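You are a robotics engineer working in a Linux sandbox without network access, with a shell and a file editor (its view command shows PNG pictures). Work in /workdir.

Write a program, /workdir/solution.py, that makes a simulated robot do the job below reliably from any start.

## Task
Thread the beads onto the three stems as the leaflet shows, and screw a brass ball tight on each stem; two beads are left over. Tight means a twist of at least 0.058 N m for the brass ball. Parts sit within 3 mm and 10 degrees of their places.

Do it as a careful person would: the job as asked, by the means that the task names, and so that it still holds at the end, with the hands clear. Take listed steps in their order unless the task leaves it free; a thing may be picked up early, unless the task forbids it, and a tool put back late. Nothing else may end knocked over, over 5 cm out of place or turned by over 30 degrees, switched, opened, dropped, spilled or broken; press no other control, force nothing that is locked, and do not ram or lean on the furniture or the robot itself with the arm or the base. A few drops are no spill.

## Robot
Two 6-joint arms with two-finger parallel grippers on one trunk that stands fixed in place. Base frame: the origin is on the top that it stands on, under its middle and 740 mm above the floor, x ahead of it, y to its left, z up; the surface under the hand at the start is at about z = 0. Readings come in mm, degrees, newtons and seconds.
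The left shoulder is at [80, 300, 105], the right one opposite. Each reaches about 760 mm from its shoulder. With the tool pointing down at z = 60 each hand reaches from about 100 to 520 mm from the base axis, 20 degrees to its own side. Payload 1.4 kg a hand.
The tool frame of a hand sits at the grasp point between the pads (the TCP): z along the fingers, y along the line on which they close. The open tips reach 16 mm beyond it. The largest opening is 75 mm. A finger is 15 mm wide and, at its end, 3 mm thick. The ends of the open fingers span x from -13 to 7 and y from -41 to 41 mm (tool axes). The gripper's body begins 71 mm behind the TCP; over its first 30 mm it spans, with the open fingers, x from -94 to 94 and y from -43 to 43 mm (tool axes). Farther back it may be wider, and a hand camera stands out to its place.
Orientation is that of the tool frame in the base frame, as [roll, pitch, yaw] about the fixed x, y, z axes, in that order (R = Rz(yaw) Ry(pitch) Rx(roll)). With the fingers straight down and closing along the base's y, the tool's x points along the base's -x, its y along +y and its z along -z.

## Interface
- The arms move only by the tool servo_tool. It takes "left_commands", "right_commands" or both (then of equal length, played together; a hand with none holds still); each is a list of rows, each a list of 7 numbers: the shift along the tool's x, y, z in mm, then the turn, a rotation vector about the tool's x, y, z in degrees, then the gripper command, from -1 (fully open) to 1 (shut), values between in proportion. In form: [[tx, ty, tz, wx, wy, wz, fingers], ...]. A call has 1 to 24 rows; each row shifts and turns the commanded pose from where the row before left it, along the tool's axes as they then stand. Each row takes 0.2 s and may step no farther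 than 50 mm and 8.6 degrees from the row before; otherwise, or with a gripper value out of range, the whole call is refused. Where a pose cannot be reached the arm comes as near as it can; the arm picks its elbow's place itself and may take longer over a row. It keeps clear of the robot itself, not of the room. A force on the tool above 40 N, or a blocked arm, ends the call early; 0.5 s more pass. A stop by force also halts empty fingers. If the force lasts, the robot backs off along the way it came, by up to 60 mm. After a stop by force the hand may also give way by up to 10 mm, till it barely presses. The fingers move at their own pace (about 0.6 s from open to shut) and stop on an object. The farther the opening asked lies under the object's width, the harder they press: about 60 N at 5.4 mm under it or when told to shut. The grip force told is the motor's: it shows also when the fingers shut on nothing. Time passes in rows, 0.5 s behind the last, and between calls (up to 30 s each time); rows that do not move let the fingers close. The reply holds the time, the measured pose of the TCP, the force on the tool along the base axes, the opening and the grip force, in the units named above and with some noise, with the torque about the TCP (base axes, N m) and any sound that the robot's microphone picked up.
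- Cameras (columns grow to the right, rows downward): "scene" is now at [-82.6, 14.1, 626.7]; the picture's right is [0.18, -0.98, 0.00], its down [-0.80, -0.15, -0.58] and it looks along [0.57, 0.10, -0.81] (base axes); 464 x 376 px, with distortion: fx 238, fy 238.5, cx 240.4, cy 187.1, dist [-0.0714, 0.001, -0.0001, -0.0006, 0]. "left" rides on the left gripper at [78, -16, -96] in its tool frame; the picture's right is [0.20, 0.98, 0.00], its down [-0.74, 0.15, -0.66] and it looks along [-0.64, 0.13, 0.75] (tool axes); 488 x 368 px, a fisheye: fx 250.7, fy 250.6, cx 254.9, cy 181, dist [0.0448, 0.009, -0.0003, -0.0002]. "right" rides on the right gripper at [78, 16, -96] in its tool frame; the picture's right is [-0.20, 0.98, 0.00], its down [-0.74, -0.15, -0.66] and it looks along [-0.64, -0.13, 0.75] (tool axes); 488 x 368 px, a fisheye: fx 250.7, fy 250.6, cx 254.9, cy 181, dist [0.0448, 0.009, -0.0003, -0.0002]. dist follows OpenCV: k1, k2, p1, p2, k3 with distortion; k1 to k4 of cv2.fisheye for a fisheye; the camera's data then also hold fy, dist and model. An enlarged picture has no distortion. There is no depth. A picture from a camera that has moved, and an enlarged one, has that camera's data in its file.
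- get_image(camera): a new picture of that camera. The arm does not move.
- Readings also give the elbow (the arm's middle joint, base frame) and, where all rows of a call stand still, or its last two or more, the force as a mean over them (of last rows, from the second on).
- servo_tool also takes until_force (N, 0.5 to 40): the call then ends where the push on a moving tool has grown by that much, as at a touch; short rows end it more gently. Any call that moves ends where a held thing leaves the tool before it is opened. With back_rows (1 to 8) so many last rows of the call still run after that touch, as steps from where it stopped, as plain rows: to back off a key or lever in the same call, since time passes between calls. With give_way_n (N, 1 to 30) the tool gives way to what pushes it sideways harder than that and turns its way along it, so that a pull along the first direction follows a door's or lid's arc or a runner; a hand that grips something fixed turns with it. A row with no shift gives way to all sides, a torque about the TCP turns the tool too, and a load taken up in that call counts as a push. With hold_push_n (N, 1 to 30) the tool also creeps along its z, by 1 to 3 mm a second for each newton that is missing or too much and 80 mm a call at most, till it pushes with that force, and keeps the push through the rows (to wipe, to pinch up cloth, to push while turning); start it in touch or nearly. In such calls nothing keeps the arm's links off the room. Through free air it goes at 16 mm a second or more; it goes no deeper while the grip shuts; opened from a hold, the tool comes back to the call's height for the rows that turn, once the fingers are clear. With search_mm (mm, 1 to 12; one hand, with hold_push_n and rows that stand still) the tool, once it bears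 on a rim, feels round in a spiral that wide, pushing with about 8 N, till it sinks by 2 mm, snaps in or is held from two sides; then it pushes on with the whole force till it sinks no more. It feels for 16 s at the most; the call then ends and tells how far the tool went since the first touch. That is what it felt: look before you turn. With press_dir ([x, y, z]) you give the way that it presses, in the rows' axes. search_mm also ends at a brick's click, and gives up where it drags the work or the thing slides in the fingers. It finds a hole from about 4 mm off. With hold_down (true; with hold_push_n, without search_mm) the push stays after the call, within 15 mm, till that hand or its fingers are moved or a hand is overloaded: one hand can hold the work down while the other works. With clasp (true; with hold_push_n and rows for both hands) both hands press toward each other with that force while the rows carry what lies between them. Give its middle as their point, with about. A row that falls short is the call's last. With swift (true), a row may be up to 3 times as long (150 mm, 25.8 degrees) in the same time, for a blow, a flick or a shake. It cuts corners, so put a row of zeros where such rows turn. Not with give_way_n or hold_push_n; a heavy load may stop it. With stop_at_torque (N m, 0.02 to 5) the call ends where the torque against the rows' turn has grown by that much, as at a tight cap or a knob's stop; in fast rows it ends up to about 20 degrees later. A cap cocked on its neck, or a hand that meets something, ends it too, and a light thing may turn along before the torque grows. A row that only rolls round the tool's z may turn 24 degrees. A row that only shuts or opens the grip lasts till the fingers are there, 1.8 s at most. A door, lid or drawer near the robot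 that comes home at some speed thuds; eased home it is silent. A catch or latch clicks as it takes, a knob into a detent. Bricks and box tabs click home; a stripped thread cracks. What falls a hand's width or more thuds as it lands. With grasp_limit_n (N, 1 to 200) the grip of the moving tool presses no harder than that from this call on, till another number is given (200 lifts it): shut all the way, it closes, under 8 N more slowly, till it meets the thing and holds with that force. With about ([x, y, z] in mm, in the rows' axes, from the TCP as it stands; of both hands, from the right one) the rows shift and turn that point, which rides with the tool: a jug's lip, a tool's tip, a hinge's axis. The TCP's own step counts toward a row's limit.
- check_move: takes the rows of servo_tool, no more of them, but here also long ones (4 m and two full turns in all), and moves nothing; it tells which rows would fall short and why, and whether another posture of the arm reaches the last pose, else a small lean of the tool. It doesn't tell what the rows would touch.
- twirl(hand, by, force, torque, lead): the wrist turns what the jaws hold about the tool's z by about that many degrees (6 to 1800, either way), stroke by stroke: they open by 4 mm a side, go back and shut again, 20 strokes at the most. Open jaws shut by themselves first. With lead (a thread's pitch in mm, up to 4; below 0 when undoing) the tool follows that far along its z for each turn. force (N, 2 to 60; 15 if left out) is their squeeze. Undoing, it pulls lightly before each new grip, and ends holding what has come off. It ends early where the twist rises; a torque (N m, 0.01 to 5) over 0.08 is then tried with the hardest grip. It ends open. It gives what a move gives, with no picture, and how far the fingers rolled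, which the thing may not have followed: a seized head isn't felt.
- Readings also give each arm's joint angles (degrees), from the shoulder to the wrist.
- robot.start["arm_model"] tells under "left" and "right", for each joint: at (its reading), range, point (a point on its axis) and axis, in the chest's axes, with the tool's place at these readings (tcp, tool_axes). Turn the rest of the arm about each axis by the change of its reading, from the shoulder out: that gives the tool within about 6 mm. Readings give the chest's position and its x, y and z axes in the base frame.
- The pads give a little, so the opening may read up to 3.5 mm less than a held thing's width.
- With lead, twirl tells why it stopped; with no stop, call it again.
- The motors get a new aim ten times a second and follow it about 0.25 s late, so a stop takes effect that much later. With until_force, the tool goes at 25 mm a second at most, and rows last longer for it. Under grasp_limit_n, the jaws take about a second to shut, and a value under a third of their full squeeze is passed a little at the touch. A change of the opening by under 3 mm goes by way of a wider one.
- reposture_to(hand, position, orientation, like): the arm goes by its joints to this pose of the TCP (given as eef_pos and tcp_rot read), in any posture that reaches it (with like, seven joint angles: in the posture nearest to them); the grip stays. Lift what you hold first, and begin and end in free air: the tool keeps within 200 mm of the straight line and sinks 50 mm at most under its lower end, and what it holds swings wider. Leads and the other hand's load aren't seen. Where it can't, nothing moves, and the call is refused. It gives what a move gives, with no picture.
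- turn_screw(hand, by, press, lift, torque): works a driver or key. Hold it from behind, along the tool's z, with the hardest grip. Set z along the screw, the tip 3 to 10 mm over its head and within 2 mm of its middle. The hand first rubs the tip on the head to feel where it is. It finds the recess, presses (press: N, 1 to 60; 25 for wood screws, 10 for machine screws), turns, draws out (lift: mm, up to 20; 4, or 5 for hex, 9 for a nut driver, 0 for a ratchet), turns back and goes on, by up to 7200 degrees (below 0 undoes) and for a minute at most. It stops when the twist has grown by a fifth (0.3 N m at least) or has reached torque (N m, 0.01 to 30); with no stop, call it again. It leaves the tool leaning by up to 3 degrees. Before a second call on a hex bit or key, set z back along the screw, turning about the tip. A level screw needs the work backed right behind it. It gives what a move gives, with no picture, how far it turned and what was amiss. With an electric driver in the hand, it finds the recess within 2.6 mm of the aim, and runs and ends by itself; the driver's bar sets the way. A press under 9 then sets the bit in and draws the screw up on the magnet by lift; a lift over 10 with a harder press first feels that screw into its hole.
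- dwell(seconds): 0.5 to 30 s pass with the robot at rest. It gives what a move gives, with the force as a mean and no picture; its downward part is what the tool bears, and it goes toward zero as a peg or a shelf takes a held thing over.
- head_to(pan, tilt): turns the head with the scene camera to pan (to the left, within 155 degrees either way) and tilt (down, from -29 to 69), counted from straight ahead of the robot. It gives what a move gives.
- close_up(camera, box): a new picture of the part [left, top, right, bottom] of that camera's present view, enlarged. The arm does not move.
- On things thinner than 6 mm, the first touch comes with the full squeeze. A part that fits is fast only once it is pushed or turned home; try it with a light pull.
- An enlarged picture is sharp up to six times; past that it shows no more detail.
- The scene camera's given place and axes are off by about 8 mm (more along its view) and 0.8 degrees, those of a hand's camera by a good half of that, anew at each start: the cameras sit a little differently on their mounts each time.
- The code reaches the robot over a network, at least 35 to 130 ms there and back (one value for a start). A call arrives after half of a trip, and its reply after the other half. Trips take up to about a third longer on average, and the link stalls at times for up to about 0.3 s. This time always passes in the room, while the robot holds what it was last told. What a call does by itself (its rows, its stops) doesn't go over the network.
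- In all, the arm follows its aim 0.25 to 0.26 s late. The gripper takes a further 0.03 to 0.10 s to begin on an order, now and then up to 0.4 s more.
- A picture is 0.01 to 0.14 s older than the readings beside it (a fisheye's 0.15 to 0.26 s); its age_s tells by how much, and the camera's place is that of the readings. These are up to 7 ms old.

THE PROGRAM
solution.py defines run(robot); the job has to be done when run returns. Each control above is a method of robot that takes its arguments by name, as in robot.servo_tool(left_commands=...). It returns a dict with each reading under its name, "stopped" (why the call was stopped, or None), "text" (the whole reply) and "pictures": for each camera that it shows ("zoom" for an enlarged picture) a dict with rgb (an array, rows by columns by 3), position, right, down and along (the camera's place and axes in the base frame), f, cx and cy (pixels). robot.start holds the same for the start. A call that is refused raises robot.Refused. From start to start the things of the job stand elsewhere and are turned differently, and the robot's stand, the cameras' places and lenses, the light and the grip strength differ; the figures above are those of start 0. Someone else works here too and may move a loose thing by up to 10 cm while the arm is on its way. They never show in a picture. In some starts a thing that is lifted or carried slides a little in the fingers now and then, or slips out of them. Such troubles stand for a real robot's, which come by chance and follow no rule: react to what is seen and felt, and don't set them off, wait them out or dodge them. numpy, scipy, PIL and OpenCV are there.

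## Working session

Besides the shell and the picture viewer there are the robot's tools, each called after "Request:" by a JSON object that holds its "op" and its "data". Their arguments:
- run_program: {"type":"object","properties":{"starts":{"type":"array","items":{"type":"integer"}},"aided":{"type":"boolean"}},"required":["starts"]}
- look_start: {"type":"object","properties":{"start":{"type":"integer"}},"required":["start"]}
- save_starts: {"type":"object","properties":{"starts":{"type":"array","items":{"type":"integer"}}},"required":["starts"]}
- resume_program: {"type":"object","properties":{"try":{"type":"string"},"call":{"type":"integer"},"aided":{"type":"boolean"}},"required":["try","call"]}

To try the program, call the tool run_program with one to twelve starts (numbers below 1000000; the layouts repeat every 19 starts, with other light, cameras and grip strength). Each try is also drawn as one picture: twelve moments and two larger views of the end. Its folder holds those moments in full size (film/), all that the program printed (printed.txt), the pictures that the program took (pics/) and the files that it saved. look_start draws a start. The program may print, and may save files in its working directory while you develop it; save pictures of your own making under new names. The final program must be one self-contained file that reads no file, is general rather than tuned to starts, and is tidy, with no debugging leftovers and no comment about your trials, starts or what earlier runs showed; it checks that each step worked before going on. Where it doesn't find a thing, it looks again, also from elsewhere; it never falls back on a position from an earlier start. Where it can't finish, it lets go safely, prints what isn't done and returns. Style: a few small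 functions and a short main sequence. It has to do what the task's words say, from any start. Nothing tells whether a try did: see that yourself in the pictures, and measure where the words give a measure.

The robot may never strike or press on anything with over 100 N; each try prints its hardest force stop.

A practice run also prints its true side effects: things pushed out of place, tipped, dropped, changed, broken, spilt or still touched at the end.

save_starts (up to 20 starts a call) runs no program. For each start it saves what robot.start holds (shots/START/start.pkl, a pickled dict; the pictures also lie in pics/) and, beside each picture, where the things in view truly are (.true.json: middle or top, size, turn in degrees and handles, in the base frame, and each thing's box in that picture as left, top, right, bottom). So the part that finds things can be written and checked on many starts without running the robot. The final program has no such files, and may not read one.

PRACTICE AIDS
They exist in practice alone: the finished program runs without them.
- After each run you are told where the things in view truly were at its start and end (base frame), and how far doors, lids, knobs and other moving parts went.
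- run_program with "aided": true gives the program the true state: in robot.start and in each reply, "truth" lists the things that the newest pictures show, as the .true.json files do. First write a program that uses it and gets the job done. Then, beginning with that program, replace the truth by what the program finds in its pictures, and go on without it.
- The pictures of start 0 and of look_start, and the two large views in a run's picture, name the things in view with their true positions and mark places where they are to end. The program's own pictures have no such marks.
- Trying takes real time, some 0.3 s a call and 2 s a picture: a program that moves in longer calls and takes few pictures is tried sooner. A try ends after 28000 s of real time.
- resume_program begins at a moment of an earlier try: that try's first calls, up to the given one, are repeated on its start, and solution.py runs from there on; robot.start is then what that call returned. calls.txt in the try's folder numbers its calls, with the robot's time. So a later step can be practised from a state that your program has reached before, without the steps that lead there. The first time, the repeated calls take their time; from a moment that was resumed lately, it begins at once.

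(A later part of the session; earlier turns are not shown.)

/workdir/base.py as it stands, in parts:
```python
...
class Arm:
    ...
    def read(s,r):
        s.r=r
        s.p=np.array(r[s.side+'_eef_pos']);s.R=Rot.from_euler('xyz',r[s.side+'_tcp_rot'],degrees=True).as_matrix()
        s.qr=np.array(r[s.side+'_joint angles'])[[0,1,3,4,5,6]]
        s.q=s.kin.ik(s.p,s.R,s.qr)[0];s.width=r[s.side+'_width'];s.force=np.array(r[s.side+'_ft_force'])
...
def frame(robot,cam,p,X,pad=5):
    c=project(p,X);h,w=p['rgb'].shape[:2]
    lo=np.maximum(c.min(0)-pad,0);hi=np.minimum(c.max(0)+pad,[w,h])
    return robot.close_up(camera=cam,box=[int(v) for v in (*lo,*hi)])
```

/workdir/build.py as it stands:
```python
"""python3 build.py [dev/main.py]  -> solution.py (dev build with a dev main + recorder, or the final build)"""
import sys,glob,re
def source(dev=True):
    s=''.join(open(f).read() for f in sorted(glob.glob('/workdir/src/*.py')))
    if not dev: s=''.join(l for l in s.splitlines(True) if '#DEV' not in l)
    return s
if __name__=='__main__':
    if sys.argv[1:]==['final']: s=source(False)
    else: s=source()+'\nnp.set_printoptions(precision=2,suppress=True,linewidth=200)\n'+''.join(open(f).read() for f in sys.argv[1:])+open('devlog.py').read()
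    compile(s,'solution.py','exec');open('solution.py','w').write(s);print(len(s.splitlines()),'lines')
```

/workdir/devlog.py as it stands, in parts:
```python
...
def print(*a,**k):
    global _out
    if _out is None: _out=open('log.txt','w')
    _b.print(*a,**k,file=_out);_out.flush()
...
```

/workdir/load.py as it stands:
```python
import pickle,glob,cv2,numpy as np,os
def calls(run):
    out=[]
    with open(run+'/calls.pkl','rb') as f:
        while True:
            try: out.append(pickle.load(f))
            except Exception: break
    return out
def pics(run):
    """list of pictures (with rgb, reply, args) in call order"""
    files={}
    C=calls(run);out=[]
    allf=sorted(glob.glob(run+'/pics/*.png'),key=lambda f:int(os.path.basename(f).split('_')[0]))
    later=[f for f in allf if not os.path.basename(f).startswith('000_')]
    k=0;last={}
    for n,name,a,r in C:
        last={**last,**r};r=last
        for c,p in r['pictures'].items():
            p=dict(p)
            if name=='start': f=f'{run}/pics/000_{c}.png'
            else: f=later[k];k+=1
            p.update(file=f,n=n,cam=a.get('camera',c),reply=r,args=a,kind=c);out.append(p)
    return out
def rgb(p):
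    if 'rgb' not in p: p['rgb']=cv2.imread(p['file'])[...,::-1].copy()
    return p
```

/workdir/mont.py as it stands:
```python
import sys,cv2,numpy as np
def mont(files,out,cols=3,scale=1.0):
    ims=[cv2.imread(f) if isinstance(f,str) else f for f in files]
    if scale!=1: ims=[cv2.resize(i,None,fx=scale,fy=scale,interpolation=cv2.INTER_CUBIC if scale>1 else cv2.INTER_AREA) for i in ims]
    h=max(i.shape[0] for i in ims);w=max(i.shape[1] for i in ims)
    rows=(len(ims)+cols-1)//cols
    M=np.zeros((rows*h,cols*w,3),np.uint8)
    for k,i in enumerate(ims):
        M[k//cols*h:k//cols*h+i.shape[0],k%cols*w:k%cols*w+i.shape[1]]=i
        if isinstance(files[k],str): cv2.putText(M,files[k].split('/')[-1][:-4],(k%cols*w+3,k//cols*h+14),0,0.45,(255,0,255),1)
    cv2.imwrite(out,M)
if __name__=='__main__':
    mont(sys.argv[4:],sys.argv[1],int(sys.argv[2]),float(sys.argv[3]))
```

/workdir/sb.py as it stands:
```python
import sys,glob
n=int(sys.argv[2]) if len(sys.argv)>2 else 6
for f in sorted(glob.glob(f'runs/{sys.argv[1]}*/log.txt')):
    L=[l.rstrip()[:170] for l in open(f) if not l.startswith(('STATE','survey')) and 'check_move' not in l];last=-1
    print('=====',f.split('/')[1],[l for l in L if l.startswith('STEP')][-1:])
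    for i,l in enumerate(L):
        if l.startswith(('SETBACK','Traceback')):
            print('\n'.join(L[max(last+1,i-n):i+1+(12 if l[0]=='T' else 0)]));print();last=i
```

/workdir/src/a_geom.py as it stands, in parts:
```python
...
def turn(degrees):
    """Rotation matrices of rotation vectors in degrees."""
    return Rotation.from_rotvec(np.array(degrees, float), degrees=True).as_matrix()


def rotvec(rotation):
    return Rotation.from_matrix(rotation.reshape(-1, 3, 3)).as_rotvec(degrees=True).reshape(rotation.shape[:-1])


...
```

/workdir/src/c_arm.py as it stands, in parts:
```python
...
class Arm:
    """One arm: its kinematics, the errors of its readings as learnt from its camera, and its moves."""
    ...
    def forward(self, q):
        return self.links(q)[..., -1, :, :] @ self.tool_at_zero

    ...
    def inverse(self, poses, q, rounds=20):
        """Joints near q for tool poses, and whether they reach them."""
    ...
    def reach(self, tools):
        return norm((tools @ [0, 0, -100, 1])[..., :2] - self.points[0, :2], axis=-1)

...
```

View /workdir/v/a.png

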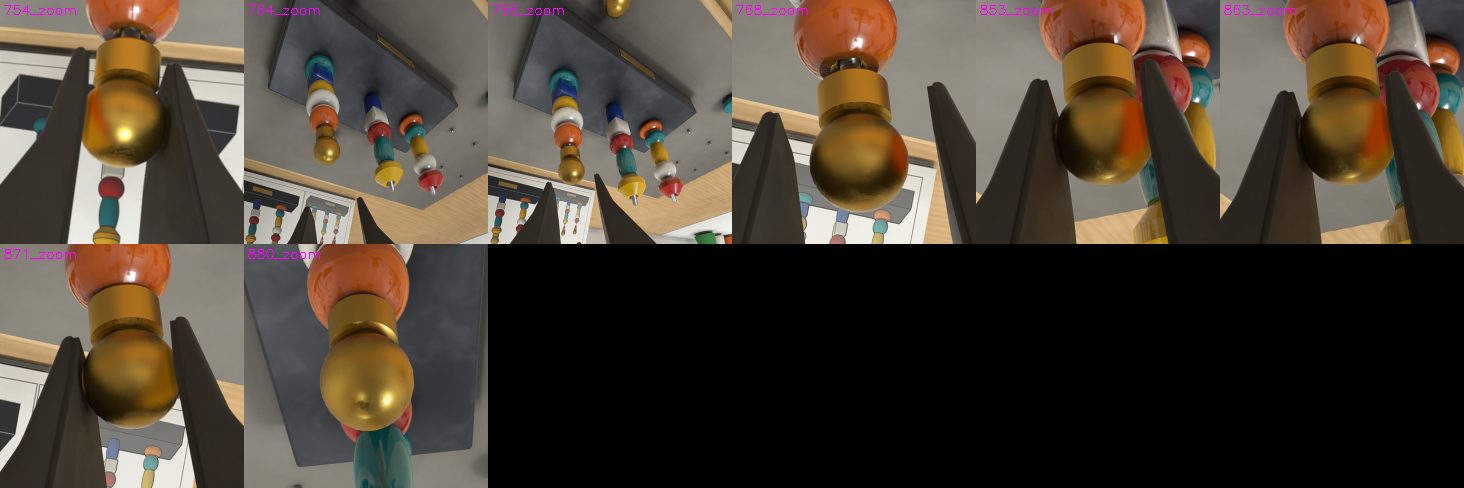

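```bash
cd /workdir; grep " back " runs/022_start1/log.txt | cut -c1-150 | awk 'NR%3==1'; python3 - <<'E'
import load,numpy as np
C=load.calls('runs/023_start1')
for n,name,k,r in C[14:24]:
    print(n,name,{a:b for a,b in k.items() if 'comm' not in a});
    if 'right_commands' in k: print(np.round(k['right_commands'][:2],3).tolist(),len(k['right_commands']))
print(C[18][3]['text'])
print([r['text'] for n,name,k,r in C if name=='reposture_to'][0])
E
```

```text
0 back 1165.3 [ 0.02  1.13 10.46] F [-2.7  9.6 -4.4] T [-0.15, 0.05, -0.05] lag [ 0.56  1.49 -2.04  1.53  0.93  1.17] 27.9 0.1 [] []
3 back 1204.6 [-0.89  0.78 10.49] F [-4.4  9.3 -5.2] T [-0.14, 0.04, -0.07] lag [ 0.41  1.24 -1.53  0.95  0.91  0.96] 27.5 0.0 [] []
6 back 1246.0 [-0.19  2.33  9.28] F [-2.   7.4 -3.6] T [-0.11, 0.06, -0.11] lag [ 0.84  1.36 -1.78  1.08  1.4   1.27] 27.6 0.1 [] []
9 back 1286.5 [-1.79  3.83  8.79] F [-3.8  9.9 -5.4] T [-0.09, 0.06, -0.07] lag [ 0.82  1.88 -2.46  1.27  1.5   1.46] 27.6 0.1 [] []
12 back 1326.1 [-2.25  5.12  8.09] F [-4.3  8.4 -4.6] T [-0.09, 0.08, -0.07] lag [ 1.01  2.06 -2.7   1.22  1.81  1.48] 27.5 0.1 [] []
15 back 1365.5 [-2.57  5.71  6.69] F [-3.8  8.7 -4.6] T [-0.09, 0.04, -0.06] lag [ 1.07  2.25 -3.12  1.49  1.93  1.58] 27.5 0.1 [] []
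18 back 1405.8 [-2.2   6.57  6.67] F [-4.4  9.2 -5.4] T [-0.1, 0.05, -0.09] lag [ 1.28  2.47 -3.42  1.68  2.12  1.58] 27.8 0.2 [] []
21 back 1448.3 [-3.33  6.98  6.59] F [-4.   9.5 -5.7] T [-0.11, 0.05, -0.1] lag [ 1.26  2.53 -3.5   1.53  2.29  1.57] 27.5 0.6 [] []
709 close_up {'camera': 'right', 'box': [208, 115, 296, 202]}
710 servo_tool {}
[[-0.021, -0.398, -0.432, -1.925, 0.179, -3.704, 0.253], [-0.249, -0.386, -0.432, -1.933, 0.021, -3.71, 0.253]] 11
711 servo_tool {'grasp_limit_n': 10}
[[0.0, 0.0, 0.0, 0.0, -0.0, 0.0, 1.0]] 1
712 servo_tool {'stop_at_torque': 0.08}
[[-3.021, 3.424, -6.533, 5.025, -0.569, 6.173, 1.0], [-0.263, 0.452, -0.078, 2.797, -0.115, 6.096, 1.0]] 19
713 servo_tool {}
[[0.0, 0.0, -0.0, -0.0, -0.0, -0.0, 0.253]] 1
714 servo_tool {}
[[-3.904, -3.218, -6.624, -5.103, 0.575, -6.092, 0.253], [-0.067, -0.451, -0.133, -2.782, 0.014, -6.032, 0.253]] 19
715 servo_tool {'grasp_limit_n': 10}
[[-0.0, 0.0, -0.0, -0.0, 0.0, -0.0, 1.0]] 1
716 servo_tool {'stop_at_torque': 0.08}
[[-3.01, 3.405, -6.53, 4.909, -0.559, 5.92, 1.0], [-0.265, 0.453, -0.079, 2.804, -0.115, 6.111, 1.0]] 19
717 servo_tool {}
[[0.0, 0.0, -0.0, 0.0, -0.0, -0.0, 0.253]] 1
718 servo_tool {}
[[-3.901, -3.203, -6.62, -5.018, 0.578, -5.912, 0.253], [-0.067, -0.451, -0.133, -2.787, 0.014, -6.043, 0.253]] 19
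time: 1169.5
left_eef_pos: [185.8, 550.0, 220.5]
left_tcp_rot: [180.0, 21.4, -118.5]
left_ft_force: [3.4, 3.3, 3.3]
left_mean force: [2.1, 2.95, 3.0]
left_ft_torque: [0.07, -0.03, 0.08]
left_width: 28.8
left_grip_force: 0.0
left_joint angles: [-63.4, -4.7, 0.0, 87.1, 76.2, 89.3, -1.8]
left_elbow: [62.9, 299.5, 366.7]
right_eef_pos: [311.5, 6.8, 143.0]
right_tcp_rot: [176.9, 26.4, 158.7]
right_ft_force: [-3.1, -8.2, -4.9]
right_mean force: [-4.01, -8.64, -4.68]
right_ft_torque: [0.1, 0.05, 0.12]
right_width: 27.7
right_grip_force: 0.1
right_joint angles: [55.2, 21.3, 0.0, 74.9, 73.9, 114.8, 73.6]
right_elbow: [122.2, -205.7, 349.4]
right joints allow a turn about the tool's z of: [40.0, -200.0]
chest position: [0.1, 0.1, 105.1]
chest axes: [[1.0, 0.0, 0.0], [0.0, 1.0, 0.0], [0.0, 0.0, 1.0]]
head pan, tilt: [0.0, 57.9]
time: 1433.2
left_eef_pos: [183.8, 546.3, 220.3]
left_tcp_rot: [-179.8, 21.1, -118.7]
left_ft_force: [0.0, -0.2, 0.0]
left_ft_torque: [-0.02, -0.02, 0.01]
left_width: 28.8
left_grip_force: 0.3
left_joint angles: [-63.6, -5.3, 0.0, 87.6, 76.7, 89.0, -2.1]
left_elbow: [59.2, 295.0, 369.5]
right_eef_pos: [311.9, -2.6, 138.7]
right_tcp_rot: [-178.0, 27.2, -98.0]
right_ft_force: [-0.4, 1.1, 0.6]
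right_ft_torque: [-0.04, 0.05, 0.03]
right_width: 16.8
right_grip_force: 11.0
right_joint angles: [47.3, 11.7, 0.0, 89.6, 54.7, 76.6, -31.4]
right_elbow: [108.0, -247.7, 363.5]
chest position: [0.1, 0.1, 105.1]
chest axes: [[1.0, 0.0, 0.0], [0.0, 1.0, 0.0], [0.0, 0.0, 1.0]]
head pan, tilt: [0.0, 57.9]
```

```bash
cd /workdir; cat > t_drift.py <<'E'
import load,build,numpy as np
exec(build.source());np.set_printoptions(precision=3,suppress=True,linewidth=200)
for run,side,a,b in (('runs/022_start1','left',721,809),('runs/023_start1','right',714,782)):
    C=[c for c in load.calls(run)[1:] if c[1]=='servo_tool']
    r0=[c for c in C if c[0]==a][0][3];P0=frame(r0[side+'_eef_pos'],Rotation.from_euler('xyz',r0[side+'_tcp_rot'],degrees=True).as_matrix())
    backs=[c for c in C if c[0]>=a and len(c[2][side+'_commands'])>10 and len(c[2])==1][:18];b=backs[-1][0];r1=backs[-1][3]
    P1=frame(r1[side+'_eef_pos'],Rotation.from_euler('xyz',r1[side+'_tcp_rot'],degrees=True).as_matrix())
    print(run,'measured',(P1-P0)[:3,3],rotvec(P1[:3,:3]@P0[:3,:3].T))
    rows=np.vstack([c[2][side+'_commands'] for c in C if a<c[0]<=b])
    for name,s,nd in (('pre',0,9),('half',.5,9),('post',1,9),('r1',0,1),('r2',0,2),('tenth',.1,9)):
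        P=P0.copy()
        for r in np.round(rows,nd): P=P@frame(turn(s*r[3:6])@r[:3],turn(r[3:6]))
        print('  ',name,(P-P0)[:3,3],rotvec(P[:3,:3]@P0[:3,:3].T))
E
python3 t_drift.py
```

```text
runs/022_start1 measured [-2.1  5.8 -4.1] [-0.382  0.709  0.058]
   pre [-0.03  -0.048 -2.793] [ 0.  0. -0.]
   half [ 7.561 -0.629 -4.144] [ 0.  0. -0.]
   post [15.12  -1.257 -5.474] [ 0.  0. -0.]
   r1 [-2.278  5.46  -3.429] [-0.796 -3.411 -2.24 ]
   r2 [-0.19  -0.202 -2.762] [-0.303  0.957  0.146]
   tenth [ 1.49  -0.16  -3.064] [ 0.  0. -0.]
runs/023_start1 measured [-1.4 -3.7 -5.3] [-0.378 -0.158  0.157]
   pre [ 0.068  0.034 -2.794] [-0.  0. -0.]
   half [11.162  4.188 -4.942] [-0.  0. -0.]
   post [22.428  8.508 -7.081] [-0.  0. -0.]
   r1 [-1.987 -3.24  -5.383] [ 9.263 -0.327 -7.773]
   r2 [ 0.23   0.091 -2.905] [-0.24  -0.031 -0.018]
   tenth [ 2.271  0.851 -3.224] [-0.  0. -0.]
```

```bash
cd /workdir; cat >> t_drift.py <<'E'
    for nt,nr in ((1,2),(1,3),(1,9)):
        P=P0.copy()
        for r in rows: P=P@frame(np.round(r[:3],nt),turn(np.round(r[3:6],nr)))
        print('  ',nt,nr,(P-P0)[:3,3],rotvec(P[:3,:3]@P0[:3,:3].T))
C=load.calls('runs/023_start1');i=[k for k,c in enumerate(C) if c[1]=='reposture_to'][0]
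for c in C[i-2:i+3]: print(c[1],c[3].get('left_eef_pos'),c[3].get('left_ft_force'),c[3].get('right_eef_pos'),c[3].get('right_ft_force'),c[2].get('position'),c[3].get('time'))
E
python3 t_drift.py | grep -v "half\|post\b\|tenth"
```

```text
runs/022_start1 measured [-2.1  5.8 -4.1] [-0.382  0.709  0.058]
   pre [-0.03  -0.048 -2.793] [ 0.  0. -0.]
   r1 [-2.278  5.46  -3.429] [-0.796 -3.411 -2.24 ]
   r2 [-0.19  -0.202 -2.762] [-0.303  0.957  0.146]
   1 2 [-2.549  5.62  -3.463] [-0.303  0.957  0.146]
   1 3 [-2.465  5.673 -3.498] [0.004 0.006 0.01 ]
   1 9 [-2.465  5.672 -3.499] [ 0.  0. -0.]
runs/023_start1 measured [-1.4 -3.7 -5.3] [-0.378 -0.158  0.157]
   pre [ 0.068  0.034 -2.794] [-0.  0. -0.]
   r1 [-1.987 -3.24  -5.383] [ 9.263 -0.327 -7.773]
   r2 [ 0.23   0.091 -2.905] [-0.24  -0.031 -0.018]
   1 2 [-1.58  -3.999 -5.075] [-0.24  -0.031 -0.018]
   1 3 [-1.593 -3.985 -5.094] [-0.011 -0.016 -0.015]
   1 9 [-1.593 -3.98  -5.095] [-0.  0. -0.]
servo_tool [183.9, 546.2, 220.3] [0.3, 0.3, -0.2] [315.3, -4.2, 137.4] [-5.8, -2.6, 0.3] None 1430.6
servo_tool [183.8, 546.3, 220.3] [0.1, 0.7, 0.2] [312.0, -2.7, 138.7] [-2.0, -1.4, -0.3] None 1432.4
reposture_to [183.8, 546.3, 220.3] [0.0, -0.2, 0.0] [311.9, -2.6, 138.7] [-0.4, 1.1, 0.6] [311.9999767804045, -2.7001195493128023, 138.6999218917885] 1433.2
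close_up None None None None None None
servo_tool [183.8, 546.3, 220.3] [0.4, -0.5, -0.4] [311.8, -2.5, 138.8] [0.3, -0.2, 1.3] None 1434.4
```

```bash
cd /workdir; cat t_fric2.py; cat data.py; python3 - <<'E'
import load
C=load.calls('runs/023_start1')
for c in C[8:100:9]: print(c[1],c[3].get('left_eef_pos'),c[3].get('left_ft_force'),c[3].get('time'))
E
```

```text
exec(open('t_fric.py').read().split("if __name__=='__main__':\n  for run")[0])
D=[d for run in sorted(glob.glob('runs/019*')) for s,DD in data(run).items() for d in DD]
lag=np.array([d[0] for d in D]);mv=np.array([d[1] for d in D]);G=np.array([d[2] for d in D]);r=G[:,1,2]
good=np.abs(lag).max(1)<2.6
for j in range(6):
    ok=good&(np.abs(mv[:,j])>0.12)&(np.sign(mv[:,j])==np.sign(lag[:,j]));sg=np.sign(mv[ok,j]);y=lag[ok,j]
    M=np.c_[sg,sg*r[ok],r[ok]];c=np.linalg.lstsq(M,y,rcond=None)[0];res=(y-M@c)*sg;big=np.abs(mv[ok,j])
    print(j+1,c,res.std().round(2),[(f'{res[(big>a)&(big<=b)].mean():.2f}±{res[(big>a)&(big<=b)].std():.2f}') for a,b in((0,.3),(.3,.7),(.7,3),(3,15),(15,200))])
print(r.min(),r.max())
from load import *
from mont import mont
import build,time,sys
exec(build.source());np.set_printoptions(precision=2,suppress=True,linewidth=200)
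def looks():
    out=[]
    for run in sorted(glob.glob('runs/015*')):
        T=[eval(l) for l in open(run+'/log.txt') if l.startswith('{')]
        P=[p for p in pics(run) if p['kind']=='zoom' and p['cam']!='scene'][2:]
        out+=[(rgb(p),t) for p,t in zip(P,T)]
    return out
def tiles(run): return [rgb(p) for p in pics(run) if p['kind']=='zoom' and p['cam']=='scene']
servo_tool [186.9, 550.8, 221.0] [3.3, 3.3, 4.0] 1151.2
servo_tool [185.9, 550.0, 220.5] [2.7, 3.4, 2.4] 1168.5
servo_tool [185.2, 549.1, 220.0] [1.3, 1.6, 1.1] 1196.7
servo_tool [184.5, 548.1, 219.6] [1.5, 1.6, 1.0] 1229.6
servo_tool [184.5, 547.6, 219.7] [0.5, 1.4, 0.1] 1258.9
servo_tool [184.3, 547.2, 219.9] [0.8, 1.3, -0.1] 1294.0
servo_tool [184.1, 546.9, 220.0] [-0.9, -0.2, 0.0] 1324.1
servo_tool [183.7, 546.6, 220.1] [0.8, 0.0, 0.0] 1356.6
servo_tool [183.7, 546.3, 220.2] [0.1, 0.0, -0.2] 1387.2
servo_tool [183.9, 546.2, 220.3] [0.3, 1.0, -0.3] 1423.0
servo_tool [183.8, 546.3, 220.3] [-0.7, -0.7, 1.2] 1437.2
```

```bash
cd /workdir; cat > t_fric3.py <<'E'
exec(open('data.py').read())
def data(run):
    C=calls(run)
    class R: start=C[0][3]
    out=[]
    for side in ('left','right'):
        A=Arm(R,side);P=A.forward(A.q);aim=A.q.copy()
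        for n,name,k,r in C[1:]:
            if name=='reposture_to' and k['hand']==side:
                P=frame(k['position'],Rotation.from_euler('xyz',k['orientation'],degrees=True).as_matrix());A.read(r);aim=A.inverse(P,A.q)[0]
            if name!='servo_tool': continue
            q0=A.q.copy();A.read(r)
            if side+'_commands' not in k: continue
            rows=np.array(k[side+'_commands']);path=[aim]
            for row in rows:
                P=P@frame(np.round(row[:3],1),turn(np.round(row[3:6],2)));aim=A.inverse(P,aim)[0];path.append(aim)
            still=0
            for row in rows[::-1]:
                if abs(row[:6]).max()>1e-3: break
                still+=1
            if r['stopped'] or still==len(rows): continue
            path=np.array(path);last=path[len(rows)-still]-path[max(len(rows)-still-3,1)]
            out.append(dict(side=side,lag=aim-A.q,mv=A.q-q0,last=last,still=still,reach=A.reach(A.forward(A.q)),q=A.q.copy(),n=len(rows),run=run,held=r[side+'_grip_force']>3,z=A.forward(A.q)[2,3]))
    return out
if __name__=='__main__':
    D=[d for run in sorted(glob.glob('runs/'+sys.argv[1]+'*')) for d in data(run)];pickle.dump(D,open('fric.pkl','wb'));print(len(D))
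    lag,mv,last,still,r=(np.array([d[k] for d in D]) for k in ('lag','mv','last','still','reach'))
    for name,sel in (('settled',still>=6),('creep',still==3)):
      print(name,sel.sum())
      for j in range(6):
        ok=sel&(abs(lag).max(1)<3)&(np.abs(mv[:,j])>0.12)&(np.sign(mv[:,j])==np.sign(lag[:,j]));sg=np.sign(mv[ok,j]);y=lag[ok,j]
        M=np.c_[sg,sg*r[ok]/300,r[ok]/300];c=np.linalg.lstsq(M,y,rcond=None)[0];res=(y-M@c)*sg;big=np.abs(mv[ok,j])
        print(j+1,c,res.std().round(2),[(f'{res[(big>a)&(big<=b)].mean():.2f}±{res[(big>a)&(big<=b)].std():.2f}') for a,b in((0,.3),(.3,.7),(.7,3),(3,15),(15,200))])
E
python3 t_fric3.py 020 2>/dev/null
```

```text
716
settled 323
1 [ 0.44 -0.02  0.07] 0.31 ['-0.02±0.31', '0.02±0.26', '0.10±0.34', '-0.00±0.25', '-0.06±0.30']
2 [-0.11  1.1  -0.07] 0.31 ['0.21±0.15', '0.11±0.27', '0.02±0.31', '0.01±0.32', '-0.09±0.31']
3 [ 0.81  0.28 -0.2 ] 0.42 ['nan±nan', '-0.01±0.36', '0.10±0.51', '0.00±0.39', '-0.03±0.46']
4 [0.72 0.22 0.  ] 0.39 ['-0.07±0.00', '0.20±0.59', '0.19±0.38', '-0.04±0.38', '0.01±0.38']
5 [ 0.79 -0.08  0.02] 0.28 ['-0.06±0.27', '-0.01±0.32', '-0.15±0.27', '0.05±0.20', '0.16±0.22']
6 [ 0.67  0.02 -0.01] 0.29 ['0.02±0.31', '-0.03±0.25', '-0.05±0.33', '0.10±0.30', '0.02±0.26']
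creep 299
1 [ 0.61 -0.23  0.06] 0.22 ['0.03±0.24', '-0.09±0.07', 'nan±nan', 'nan±nan', '-0.13±0.13']
2 [-0.12  1.1  -0.05] 0.27 ['0.00±0.22', '-0.08±0.20', '0.10±0.49', '-0.03±0.14', '0.06±0.18']
3 [ 1.57 -0.73 -0.04] 0.3 ['-0.03±0.29', '0.03±0.24', '0.01±0.37', 'nan±nan', '-0.13±0.38']
4 [ 1.38 -0.24  0.08] 0.56 ['0.09±0.59', '0.03±0.50', '-0.05±0.62', '-0.47±0.17', 'nan±nan']
5 [ 0.87 -0.17  0.03] 0.25 ['-0.04±0.24', '0.02±0.25', '0.08±0.27', '-0.05±0.22', '0.03±0.00']
6 [0.46 0.12 0.06] 0.27 ['0.03±0.34', '-0.05±0.16', 'nan±nan', '0.07±0.33', '-0.04±0.00']
```

```bash
cd /workdir; sed -i "s/out.append(dict(side=side,/out.append(dict(tau=A.slopes(A.q).T@np.r_[np.array(r.get(side+'_mean force',r[side+'_ft_force']))\/1000*57.3,r[side+'_ft_torque']],k=n,side=side,/" t_fric3.py; python3 t_fric3.py 020_start1 >/dev/null 2>&1; python3 - <<'E'
import pickle,numpy as np
np.set_printoptions(precision=2,suppress=True,linewidth=200)
D=[d for d in pickle.load(open('fric.pkl','rb')) if d['still']>=6]
for side in ('left','right'):
    S=[d for d in D if d['side']==side];lag=np.array([d['lag'] for d in S]);tau=np.array([d['tau'] for d in S])
    K=(tau*tau).sum(0)/(tau*lag).sum(0);print(side,K)
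    for d in S[::3]: print(d['k'],d['lag']-d['tau']/K)
E
```

```text
left [-1.41  4.51 -2.08  2.56  1.77 -0.67]
2 [-0.49 -0.33 -0.31 -0.12  0.22 -0.65]
19 [-0.6  -0.57  0.33 -0.49 -1.06 -1.02]
25 [ 0.13 -0.68 -0.91  1.45 -0.52 -0.15]
50 [-0.04 -0.74 -0.53  0.62  0.32  0.29]
62 [-0.14  0.68  0.07  0.07 -0.05 -0.07]
74 [ 0.39 -1.17 -0.87  1.1   1.08  0.62]
88 [-0.32  0.44  0.5  -0.16  0.05 -0.2 ]
162 [-0.18  0.81  0.5  -0.95 -0.22 -0.36]
170 [-0.01 -1.08 -0.19 -0.3   0.69 -0.44]
225 [ 0.5   0.84  0.52 -0.72  1.05  0.75]
239 [-0.08  1.13  0.09 -0.46  0.88  0.23]
246 [-0.08  0.74 -0.12 -0.05  0.53  0.43]
269 [ 0.03  0.57  0.56 -0.69  0.86  0.17]
285 [ 0.06 -0.92 -0.79  0.67 -0.66  0.34]
300 [ 0.44 -0.17 -0.28  0.58  1.39  1.08]
313 [-0.09  0.57  0.28 -0.51 -0.01 -0.61]
325 [ 0.73 -1.49  0.25 -0.51  0.61  0.89]
348 [-0.19 -0.57 -0.04 -0.14 -0.65 -0.38]
361 [-0.5   0.36  0.76 -2.31  0.56 -0.17]
376 [-0.03 -1.16  0.9   0.33 -0.63 -0.07]
439 [-0.21  1.47  0.75 -1.59 -0.5  -0.37]
448 [ 0.2  -1.41  0.65 -0.96 -0.17  0.28]
489 [ 0.01 -0.27  0.68 -1.16  0.67  0.36]
499 [-0.31  0.2   1.21 -0.8   0.82 -0.12]
507 [ 0.4  -1.24  0.93 -1.07  0.9   0.16]
528 [-0.09 -0.88  0.1  -0.1   0.29 -0.64]
535 [-0.08  0.73  1.07 -1.64  0.55  0.24]
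556 [ 0.31 -0.48  0.05 -0.52  0.76  0.81]
563 [-0.02  0.57  0.78 -1.37  0.57 -0.12]
570 [ 0.22 -0.31 -0.54  0.35  0.58  0.63]
585 [-0.2   1.12 -0.07  0.09  0.06 -0.55]
650 [-0.05  1.15  0.34 -1.04 -0.37 -0.69]
662 [ 0.24 -1.38 -0.77  0.15  0.9   0.19]
678 [-0.1   1.55 -0.01 -0.5  -0.29 -0.02]
687 [ 0.38 -1.11 -1.07  0.31  0.69  0.98]
17 [-0.08 -0.36  1.26 -0.16  0.86  0.35]
23 [ 0.49 -0.1  -1.27  0.28  0.84  0.97]
54 [-0.36 -0.68 -0.77  0.35  1.28  0.02]
right [-2.38  2.19 -2.32  2.5   1.69 -0.7 ]
3 [-0.5  -0.6   0.75 -1.03  0.46 -0.32]
33 [-0.7  -0.07 -0.35 -0.28 -0.96 -0.93]
93 [ 0.52  0.75  0.22 -0.69  0.7  -0.25]
101 [-0.43 -1.33 -0.81  1.03 -0.87 -0.83]
115 [-0.23  0.81 -0.47  0.23  0.04 -0.24]
127 [-0.25  0.78  0.06 -0.21  0.01 -0.26]
139 [-0.16 -1.4  -1.3   1.39 -0.51 -0.48]
153 [-0.19  0.85 -0.51  0.11 -0.08 -0.03]
189 [-0.06  1.49 -0.03 -0.54  0.41 -0.15]
199 [ 0.53 -1.01 -0.38 -0.08  0.71 -0.16]
379 [ 0.01 -0.26 -0.17 -0.71  0.78  0.34]
397 [ 0.25  1.24  0.51 -1.23  0.49  0.64]
409 [ 0.39 -0.84 -0.85  0.03  0.65  0.92]
462 [ 0.25  1.5   0.2  -0.92  0.78  0.79]
473 [-0.36  0.35  0.15 -0.14 -0.68 -1.57]
592 [ 0.13  1.41 -0.12 -0.54  0.92  0.64]
600 [ 0.25  1.05 -0.78  0.28 -0.63 -0.92]
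618 [ 0.04 -0.76 -0.3  -0.68 -0.81 -0.31]
630 [-0.07  0.2   0.09  0.    0.46  0.15]
3 [-0.03 -0.51 -0.05 -0.45  0.3  -0.34]
34 [-0.    0.42  0.74 -1.02 -1.14 -0.33]
40 [-0.29 -0.78  0.48 -0.    0.25  0.41]
82 [ 0.09 -1.08 -0.77  1.03  0.63  0.2 ]
97 [-0.09  0.82 -0.26  0.24 -0.04 -0.24]
111 [-0.42 -1.56  0.   -0.36  0.73  0.84]
118 [-0.13 -0.13  0.2  -0.76  0.66 -0.64]
```

```bash
cd /workdir; python3 t_fric3.py 020_start1/ >/dev/null 2>&1;  sed -i "s/glob.glob('runs\/'+sys.argv\[1\]+'\*')/glob.glob('runs\/'+sys.argv[1])/" t_fric3.py; python3 t_fric3.py 020_start1 2>/dev/null | head -8; python3 - <<'E'
import pickle,numpy as np
np.set_printoptions(precision=2,suppress=True,linewidth=200)
D=[d for d in pickle.load(open('fric.pkl','rb')) if d['still']>=6]
B=np.array([0.36, 0, 0.96, 0.85, 0.68, 0.67]);BR,SR=np.array([[0, 1.02, 0, 0, 0, 0], [0, 0.14, 0.18, 0, 0, 0]]) / 300
for side in ('left',):
    for d in [d for d in D if d['side']==side][:60]: print(d['k'],d['lag']-((B+BR*d['reach'])*np.sign(d['lag'])-SR*d['reach']),d['lag'],np.round(d['mv']),d['n'])
E
```

```text
368
settled 160
1 [ 0.61 -0.25 -0.01] 0.2 ['-0.06±0.19', '0.05±0.21', '0.07±0.18', '0.07±0.19', '-0.06±0.20']
2 [-0.35  1.36 -0.08] 0.25 ['0.24±0.06', '0.10±0.23', '0.01±0.21', '-0.03±0.25', '-0.02±0.33']
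3 [ 0.92  0.18 -0.18] 0.47 ['nan±nan', '0.13±0.33', '0.11±0.59', '-0.01±0.44', '-0.02±0.51']
4 [ 0.83  0.11 -0.06] 0.38 ['-0.14±0.00', '-0.24±0.33', '0.32±0.36', '-0.03±0.37', '0.00±0.38']
5 [ 0.72 -0.05  0.07] 0.22 ['-0.05±0.25', '-0.02±0.21', '-0.07±0.25', '0.03±0.17', '0.12±0.18']
6 [ 0.56  0.08 -0.02] 0.26 ['-0.03±0.31', '-0.03±0.17', '0.02±0.25', '0.08±0.33', '-0.02±0.24']
2 [-0.18  0.43 -0.25  0.29 -0.51  0.  ] [-0.54 -0.47  0.57 -0.56  0.17 -0.67] [-61. -31.  11.  -1.   1.  -1.] 16
12 [ 0.33  0.22  0.38 -0.54  0.32  0.29] [ 0.69 -0.45  1.23 -1.39 -0.36 -0.38] [ 60. -24.  22. -18.  -1.   1.] 16
17 [-0.09 -0.04 -0.19 -0.12  0.01 -0.1 ] [ 0.27  0.56 -1.27  0.73 -0.67 -0.77] [42. 14. -8. 10. -3. -8.] 14
19 [-0.13  0.07  0.4  -0.05 -0.44 -0.28] [-0.49 -0.68  1.25 -0.9  -1.12 -0.95] [-33.  -6.  20.  -7. -28. -53.] 11
21 [-0.14 -0.12  0.27 -0.14  0.06 -0.18] [ 0.22  0.59 -0.84  0.71  0.74  0.49] [ 47.  16. -32.  16.  43.  96.] 17
23 [-0.16 -0.22  0.06  0.02 -0.06 -0.15] [-0.52  0.63 -1.07 -0.83 -0.74 -0.82] [-11.   7.  -3. -13. -12. -35.] 10
25 [-0.34  0.3   0.49  0.29  0.11  0.36] [ 0.02 -0.65 -0.62  1.14 -0.57 -0.31] [-109.   -6.   -2.   11.   -1.   -4.] 22
43 [ 0.17  0.26 -0.17  0.16  0.16  0.08] [ 0.53 -0.44  0.68 -0.69  0.84  0.75] [ 86. -17.  46. -17.  19.  64.] 18
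46 [-0.37 -0.14 -0.03 -0.03  0.02 -0.33] [-0.73  0.38  0.83 -0.88 -0.66 -1.  ] [ -1.   2.  10. -14.  -2. -11.] 10
50 [-0.    0.11 -0.11 -0.16 -0.14 -0.25] [ 0.36 -0.57 -1.18  0.69  0.54  0.42] [  1.  -3. -10.  13.   0.   2.] 11
53 [-0.03 -0.24 -0.09 -0.04  0.28  0.07] [ 0.33  0.59 -1.22  0.81 -0.4  -0.6 ] [ 17.  25. -34.   4.  -9. -33.] 14
55 [-0.   -0.07 -0.09  0.13 -0.01  0.57] [ 0.36 -1.16  0.7  -0.72  0.67 -0.1 ] [ 0. -1.  7. -6.  0.  0.] 8
62 [-0.32  0.05 -0.09 -0.11  0.67 -0.63] [ 0.04  0.9  -1.23  0.74 -0.01  0.04] [-0.  1. -9.  8.  0. -0.] 9
68 [ 0.28 -0.25  0.29  0.15  0.06 -0.11] [-0.08 -1.46  1.06 -0.7   0.74  0.56] [  0.  -1.  29. -28.   1.   3.] 10
71 [ 0.11  0.15 -0.02  0.07  0.41  0.04] [-0.25  1.07  0.75 -0.78 -0.27 -0.63] [ -1.   3.   6. -10.  -0.  -1.] 10
74 [ 0.38  0.31 -0.32  0.32  0.46  0.1 ] [ 0.74 -0.89 -1.47  1.17  1.14  0.77] [ 1. -4. -7. 12.  0.  1.] 11
78 [ 0.12 -0.21  0.51 -0.32 -0.06 -0.25] [-0.24 -1.29  1.3  -1.17 -0.74 -0.92] [-0. -0.  2. -2. -1. -2.] 7
80 [-0.16 -0.15  0.27 -0.22  0.24  0.11] [-0.52 -1.22  1.07 -1.07 -0.44 -0.56] [-0. -1.  7. -6. -0. -0.] 9
88 [ 0.22 -0.18  0.29 -0.3  -0.61 -0.58] [-0.14  0.67 -0.84  0.55  0.07  0.09] [ 0.  1. -9.  8.  0. -0.] 9
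90 [ 0.36 -0.33  0.19 -0.21  0.08  0.28] [-0.   -1.28 -0.92  0.64 -0.6  -0.39] [-104.   -6.   -4.    8.  -12.  -31.] 21
159 [ 0.02  0.14 -0.05  0.07  0.09  0.16] [ 0.38 -0.72  0.78 -0.78  0.77  0.83] [ 93. -10.  43. -34.  13.  30.] 18
162 [-0.18 -0.03  0.12 -0.15  0.3   0.09] [-0.54  0.64  0.94 -1.   -0.38 -0.58] [ -1.   5.   7. -12.  -0.  -1.] 10
165 [ 0.07  0.1  -0.23  0.01  0.07 -0.05] [ 0.43 -0.76 -1.32  0.86  0.75  0.62] [ 1. -5. -8. 13. -0.  1.] 11
168 [ 0.32  0.22 -0.79  0.42 -0.18  0.65] [-0.04  1.03 -1.92  1.27  0.5  -0.02] [ 12.  12. -15.   5.  -0.   2.] 9
170 [ 0.13 -0.16  0.21 -0.12 -0.1  -0.1 ] [-0.23 -1.23  1.   -0.97  0.58 -0.77] [-0. -0.  5. -5.  0. -1.] 8
181 [-0.34 -0.14  0.24 -0.38 -0.5  -0.57] [ 0.02  0.69 -0.89  0.47  0.18  0.1 ] [ 0.  1. -9.  8. -0.  0.] 9
183 [-0.02  0.37 -0.35 -0.16  0.05  0.36] [ 0.34 -0.57 -1.45  0.69 -0.63 -0.31] [-105.   -7.   -5.    8.  -13.  -31.] 21
225 [ 0.23 -0.05  0.02  0.14  0.41  0.15] [ 0.59  0.73  0.82 -0.71  1.09  0.82] [ 62.   5.  32. -12.  30. 103.] 15
227 [-0.15 -0.02  0.13 -0.24  0.68 -0.39] [ 0.21 -1.04 -0.99  0.61 -0.    0.28] [-0. -1. -6.  7.  0. -0.] 9
228 [ 0.29  0.64 -0.72  0.17  0.07  0.14] [-0.07 -0.29 -1.83  1.02 -0.61 -0.53] [ -61.   -4.  -25.    4.  -30. -102.] 15
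239 [-0.34  0.22 -0.43  0.45  0.3  -0.25] [ 0.02  1.    0.37 -0.4   0.98  0.42] [ 62.   6.  31. -10.  30. 105.] 15
243 [-0.29  0.35 -0.03  0.01 -0.18 -0.2 ] [-0.65 -0.34  0.83 -0.84 -0.86 -0.87] [ -20.  -35.   31.  -41.  -37. -111.] 23
245 [ 0.26  0.46 -0.3   0.1  -0.67 -0.64] [-0.1  -0.23 -1.37  0.95  0.01  0.03] [ 0. -1. -6.  7.  0.  0.] 9
246 [ 0.06  0.23 -0.2  -0.31 -0.26 -0.18] [-0.3   0.94 -1.31  0.54  0.42  0.49] [-42.  31. -55.  45.   7.   6.] 15
257 [ 0.2  -0.04  0.07 -0.01  0.3  -0.01] [ 0.56  0.74  0.87 -0.86  0.98  0.66] [ 61.   5.  31. -11.  30. 103.] 15
263 [ 0.33  0.27 -0.74  0.41 -0.11  0.01] [-0.03  1.08  0.05 -0.44 -0.79 -0.66] [ 0.  2.  3. -4. -1. -1.] 7
269 [-0.23 -0.34  0.18  0.12  0.28 -0.46] [ 0.13  0.43  0.98 -0.73  0.96  0.21] [ 0.  1.  2. -3.  1.  1.] 7
272 [-0.14 -0.15  0.18  0.11  0.35 -0.14] [-0.5  -1.16  0.99 -0.74  1.03 -0.81] [-3. -1.  2. -4.  0. -5.] 7
273 [-0.22  0.17 -0.09 -0.78  0.34  0.2 ] [-0.58  0.93  0.72 -1.63  1.02 -0.47] [ -2.   3.   8. -10.   0.  -2.] 10
285 [ 0.05  0.29 -0.19 -0.17  0.14 -0.29] [ 0.41 -0.71 -1.3   0.68 -0.54  0.38] [ 2. -2. -9. 13. -0.  5.] 11
291 [ 0.22  0.17 -0.27  0.37  0.4   0.59] [ 0.58  0.67  0.59 -0.48  1.08 -0.08] [ 0.  2.  3. -5.  0. -1.] 7
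292 [-0.41  0.62  0.07 -2.17  0.58 -0.1 ] [-0.77  1.12  0.93 -3.02  1.26 -0.77] [ -3.   6.   6. -13.   0.  -3.] 10
300 [ 0.52  0.59  0.25 -0.2   0.54  0.37] [ 0.88 -0.07 -0.82  0.65  1.22  1.04] [ 4. -5. -8. 15.  1.  5.] 11
306 [ 0.06 -0.15  0.14  0.03 -0.03 -0.22] [-0.3   0.48  0.98 -0.82 -0.71  0.45] [  0.   2.  10. -12.  -0.   1.] 8
310 [ 0.21  0.31  0.09 -0.    0.31 -0.12] [ 0.57 -0.39  0.94 -0.85  0.99  0.55] [ 19. -17.  12.  -6.  22.  20.] 10
313 [ 0.01 -0.09 -0.2   0.33  0.52 -0.1 ] [-0.35  0.45  0.65 -0.52 -0.16 -0.77] [ -2.   4.   8. -13.  -0.  -2.] 10
320 [ 0.06  0.16 -0.21  0.04  0.1  -0.07] [ 0.42 -0.55 -1.28  0.89  0.78  0.6 ] [ 2. -4. -9. 14.  1.  3.] 11
323 [-0.2  -0.37  0.46  0.23  0.22  0.47] [ 0.16  0.59 -0.69 -0.62 -0.46 -0.2 ] [-34.  31. -32.  -4.  -3. -17.] 13
325 [ 0.24 -0.42  0.82 -0.45 -0.02 -0.03] [ 0.6  -1.68  1.58 -1.3   0.66  0.64] [ 0. -1.  3. -2.  0.  1.] 8
333 [ 0.    0.08 -0.08 -0.03  0.12  0.1 ] [ 0.36  1.03 -1.23 -0.88  0.8  -0.57] [ 0.  0. -0. -0.  0. -0.] 7
344 [ 0.28 -0.    0.16 -0.1  -0.67 -0.65] [-0.08  0.98 -1.    0.75  0.01  0.02] [ -0.   2. -11.   9.  -0.  -0.] 9
348 [ 0.07 -0.09 -0.1   0.39 -0.1   0.1 ] [-0.29 -0.69  0.77 -0.46 -0.78 -0.57] [-79. -46.  68. -32. -31. -75.] 19
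351 [-0.16  0.29  0.49 -0.87  0.13 -0.34] [ 0.2   0.76  1.35 -1.72 -0.55  0.33] [  0.   4.   8. -12.  -0.   0.] 10
358 [-0.56 -0.19  0.31  0.68 -0.32 -0.62] [-0.92  0.25 -0.74 -0.17 -1.   -1.29] [ -1.  -4. -10.  16.  -0.  -1.] 11
361 [ 0.08 -0.27  0.55 -0.7  -0.1  -0.48] [-0.28  0.64 -0.6  -1.55  0.58  0.19] [ 79.  35. -32.  -2.  23.  54.] 19
363 [-0.37 -0.24  0.96 -0.78  0.11 -0.16] [-0.73 -1.44  1.74 -1.63 -0.57 -0.83] [-0. -1.  3. -3. -0. -0.] 8
374 [ 0.22 -0.03  0.68 -0.7  -0.67  0.61] [-0.14  0.91 -0.47  0.15  0.01 -0.06] [ -0.   2. -11.   9.   0.   0.] 9
376 [ 0.16 -0.34  1.09  0.56 -0.02  0.45] [-0.2  -1.29  1.9  -0.29 -0.7  -0.22] [-111.  -14.    6.    6.  -12.  -28.] 23
435 [ 0.22  0.13  0.72 -1.13 -0.18 -0.47] [-0.14  1.    1.51 -1.98  0.5   0.2 ] [ 83.   6.  27. -33.  17.  41.] 18
438 [-0.08 -0.04  0.65 -0.7   0.04 -0.07] [-0.44  0.83  1.43 -1.55 -0.64 -0.74] [-0.  0.  0. -1. -0. -0.] 7
```

```bash
cd /workdir; python3 sb.py 020 9 | cut -c1-160
```

```text
===== 020_start0 ["STEP 5 ('blue', 'barrel') 1 t 353.1"]
  plan [ 312.47 -174.64   24.5 ] 0 right 2.7 [-0. 25.] [-1.5  0.   9. ] 30.0 False
   nudge [1.88 1.72 0.89]
   nudge [0.46 0.8  0.65]
   nudge [ 0.46  0.8  -4.35]
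   nudge [-2.74 -0.96 -1.86]
   nudge [-0.07 -0.9  -0.25]
   shut barrel 15.2 15.7
   TRUE hand ('blue', 'barrel') depth 3.1 across [-0.11 -1.98  0.21]
   fit 54 in hand 43 [-1.67  0.8   3.74] moved [-0.34  1.7  -5.45] 10.8
SETBACK the blue barrel lies askew in the fingers

   fit 55 scene base [0.99 0.33 0.88 0.83] [ 5.47 -0.89  0.33 -0.04 -0.   -0.15]
   nudge [0.88 1.99 0.15]
   nudge [ 0.88  1.99 -4.85]
   nudge [ 0.78  0.96 -1.5 ]
   nudge [ 0.78  0.74 -1.42]
   nudge [ 0.47  0.65 -1.33]
   nudge [ 0.78  0.23 -1.34]
  plan [145.   -75.    14.74] 16 right 5.2 [120.  35.] [-1.5  0.   9. ] 30.0 False
   fit 57 look 0 [-4.53  7.1   1.1 ] [(('blue', 'barrel'), -5), (('blue', 'cube'), -7)]
SETBACK the blue barrel is no longer where it was

STEP 5 ('blue', 'barrel') 1 t 353.1
   fit 58 scene base [0.99 0.36 0.88 0.83] [ 5.49 -0.9  -0.03 -0.   -0.   -0.15]
SETBACK no blue barrel is to be seen

===== 020_start1 ["STEP 15 ('brass', 'ball') 2 t 1097.9"]
   lowered 3.1212704226041694 0.5051871511317676
   lowered -4.1706659985129875 -0.03906389655975828
   TRUE hand ('blue', 'barrel') depth -0.3 across [ 0.01 -0.01  0.02]
   fit 61 in hand 47 [ 0.97 -0.46  6.36] moved [ 0.21 -0.51  0.27] 1.6
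   threaded [ -0.73  -0.57 -20.48] 4.2
   fit 62 on stem 98 [ 0.96 -0.31 -1.1 ]
STEP 6 ('white', 'cube') 1 t 357.8
  plan [317.43 352.88   8.15] 90 left 12.2 [100.  30.] [ 1.5  0.  11.6] 30.0 True
   fit 63 look 1 [ -5.43  18.04 -12.9 ] [(('white', 'round'), 22), (('white', 'cube'), 21), (('white', 'disc'), 12)]
SETBACK there is no way to take the white cube

STEP 6 ('white', 'cube') 1 t 374.4
   fit 64 scene base [0.97 0.17 0.72 0.88] [ 5.43  3.91 -0.52 -0.   -0.06 -0.5 ]
  plan [317.49 352.89   8.64] 92 left 12.6 [102.  30.] [ 0.   0.  11.6] 30.0 True
   fit 66 look 1 [-4.38 11.82 -9.52] [(('white', 'cube'), 25), (('white', 'round'), 22), (('white', 'disc'), 14)]
   TRUE look ('white', 'cube') depth -14.8 across [0.15 0.23 0.22]
  plan [313.12 364.71   8.51] 92 left 11.2 [ 9. 40.] [ 1.5  0.  11.6] 30.0 True
   fit 67 look 1 [17.01 -8.25 -2.76] [(('white', 'cube'), 16), (('white', 'round'), 16), (('white', 'disc'), 12)]
   TRUE look ('white', 'cube') depth -12.7 across [-1.73 -0.26 -3.46]
SETBACK the white cube is no longer where it was

   lowered -0.9789908027602792 -0.17768868767766643
   lowered -0.9789908027602792 -0.17768868767766643
   TRUE hand ('red', 'round') depth -1.6 across [ 0.05 -0.82  0.33]
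   fit 89 in hand 59 [ 1.21  0.32 10.4 ] moved [-0.37  0.15  0.26] 0.1
   threaded [ -0.23   1.24 -15.08] 5.7
   fit 90 on stem 73 [ 1.39 -0.67 -3.19]
STEP 8 ('teal', 'barrel') 1 t 622.1
  plan [ 232.87 -142.56   24.5 ] 0 right 3.5 [-10.  30.] [-1.5  0.   9. ] 30.0 False
   fit 91 look 0 [-7.19 -1.65 -1.22] [(('teal', 'round'), 2), (('teal', 'double-cone'), 2), (('teal', 'barrel'), 2), (('teal', 'disc'), 0)]
SETBACK the teal barrel is no longer where it was

   fit 122 base [0.98  nan  nan 0.77] [1.15 0.33 0.83]
   TRUE hand ('blue', 'cube') depth -3.2 across [-0.2  -0.06 -0.29]
   fit 123 in hand 54 [ 2.39 -0.02  9.64] moved [0.89 0.17 0.36] 9.4
   tilt 9.6 gap 9.9
  hover 8 [-2. 25.]
   fit 124 base [0.98  nan  nan 0.75] [ 0.69  1.58 -1.06]
   TRUE hand ('blue', 'cube') depth 6.1 across [-0.64  0.33 -1.2 ]
   fit 125 in hand 46 [ 0.93 -0.11  9.97] moved [-1.46 -0.09  0.32] 10.0
   tilt 10.0 gap 13.8
SETBACK the blue cube can't be lined up with its stem

   TRUE look ('blue', 'cube') depth -6.9 across [-0.39 -0.83  0.57]
  plan [149.02  70.49   8.  ] 0 left 4.4 [-68.  25.] [ 1.5  0.  11.6] 30.0 False
   nudge [-0.02  0.58 -3.05]
   nudge [-0.02  0.58 -8.05]
   nudge [ 0.39 -0.33 -4.05]
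   nudge [ 0.49 -0.34 -3.95]
   nudge [ 0.49 -0.34 -3.95]
   nudge [ 0.49 -0.34 -3.95]
   shut cube 15.7 16.5
SETBACK the arm fell short of its aim

===== 020_start11 ["STEP 2 ('yellow', 'barrel') 0 t 202.4"]
   fit 30 look 1 [-1.88  1.38  0.95] [(('yellow', 'barrel'), 48), (('yellow', 'double-cone'), 29), (('yellow', 'round'), 26), (('brass', 'ball'), 24)]
   TRUE look ('yellow', 'barrel') depth 0.8 across [ 3.46 -2.89 -0.2 ]
  plan [ 406.72 -394.21    8.31] 83 right 8.6 [-87. -25.] [ 0.   0.  10.3] 30.0 True
   nudge [-1.06 -0.93  0.3 ]
   nudge [-1.06 -0.93 -4.7 ]
   nudge [ 0.46 -0.68  0.11]
   shut barrel 15.2 13.7
   TRUE hand ('yellow', 'barrel') depth -3.2 across [ 4.23 -1.22 -0.22]
   fit 31 in hand 40 [-3.4  -0.28 13.85] moved [-2.81 -0.69  3.94] 8.5
SETBACK there is no way to set the yellow barrel down

STEP 2 ('yellow', 'barrel') 0 t 195.2
   fit 32 scene base [0.99 0.62 0.88 0.75] [ 6.76 -0.2  -0.05 -0.03 -0.08 -0.64]
SETBACK there is no way to set the yellow barrel down

STEP 2 ('yellow', 'barrel') 0 t 202.4
   fit 34 scene base [0.99 0.62 0.88 0.75] [ 6.77 -0.2  -0.01 -0.   -0.   -0.64]
SETBACK there is no way to set the yellow barrel down

===== 020_start3 ["STEP 2 ('yellow', 'barrel') 0 t 394.4"]
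   tilt 1.3 gap 16.8
   nudge [-2.95  4.72  0.  ]
   nudge [ 2.31 -0.73  3.21]
   nudge [-1.33  0.36 -1.22]
   nudge [ 1.83 -0.71 -1.18]
   nudge [ 1.18 -0.6  -1.67]
   stopped: stopped in row 11 (left hand): the held thing left the tool; the commanded pose is now the measured one | ['time: 133.5', "left joints allow a turn 
   lowered 8.41612708548189 -0.8740343270605071
   lowered 8.41612708548189 -0.8740343270605071
SETBACK stopped in row 11 (left hand): the held thing left the tool; the commanded pose is now the measured one

   fit 45 base [1.   0.72 0.93 0.7 ] [ 0.42 -0.1  -0.17]
   TRUE hand ('yellow', 'barrel') depth -0.8 across [ 0.01 -0.31 -0.15]
   fit 46 in hand 48 [-1.39  0.38  8.14] moved [ 0.33  0.06 -0.43] 0.1
   tilt 0.4 gap 5.2
   nudge [-4.91  1.83  0.  ]
   nudge [-0.34  0.88  1.7 ]
   nudge [-1.29 -2.38  0.61]
   nudge [-1.07 -2.81  0.62]
   nudge [-1.  -2.8  0.5]
SETBACK the yellow barrel can't be lined up with its stem

   fit 58 base [0.98 0.79 0.9  0.79] [ 0.22 -0.3   0.11]
   TRUE hand ('yellow', 'barrel') depth -0.9 across [0.01 0.09 0.1 ]
   fit 59 in hand 46 [2.51 0.34 4.68] moved [ 0.49 -0.11 -0.57] 0.5
   tilt 0.9 gap 10.9
  hover 8 [30. 31.]
   fit 60 base [0.98 0.79 0.91 0.81] [-0.05  0.24  0.93]
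   TRUE hand ('yellow', 'barrel') depth -1.2 across [ 0.22 -0.35  0.2 ]
   fit 61 in hand 43 [2.69 0.27 4.41] moved [ 0.17 -0.08 -0.27] 0.2
   tilt 0.4 gap 5.8
SETBACK the yellow barrel can't be lined up with its stem

   fit 75 base [0.99 0.79 0.91 0.77] [-0.17 -0.34  1.2 ]
   TRUE hand ('yellow', 'barrel') depth -0.8 across [ 0.02 -0.8  -0.33]
   fit 76 in hand 39 [-0.7   0.52  7.92] moved [0.04 0.21 0.  ] 0.3
   tilt 0.6 gap 3.3
  hover 8 [20. 30.]
   fit 77 base [0.99 0.79 0.94 0.77] [ 0.26 -0.2   0.14]
   TRUE hand ('yellow', 'barrel') depth -0.6 across [ 0.21 -0.02  0.47]
   fit 78 in hand 39 [-0.7   0.54  7.83] moved [ 0.    0.02 -0.09] 0.1
   tilt 0.6 gap 3.5
SETBACK the yellow barrel can't be lined up with its stem
```

```bash
cd /workdir; python3 mont.py v/a.png 4 0.75 runs/020_start0/fits/05[347]_* runs/020_start1/fits/06[367]_* runs/020_start1/fits/12[135]_* runs/020_start11/fits/03[01]_* runs/020_start3/fits/078*
```

```text
(no output)
```

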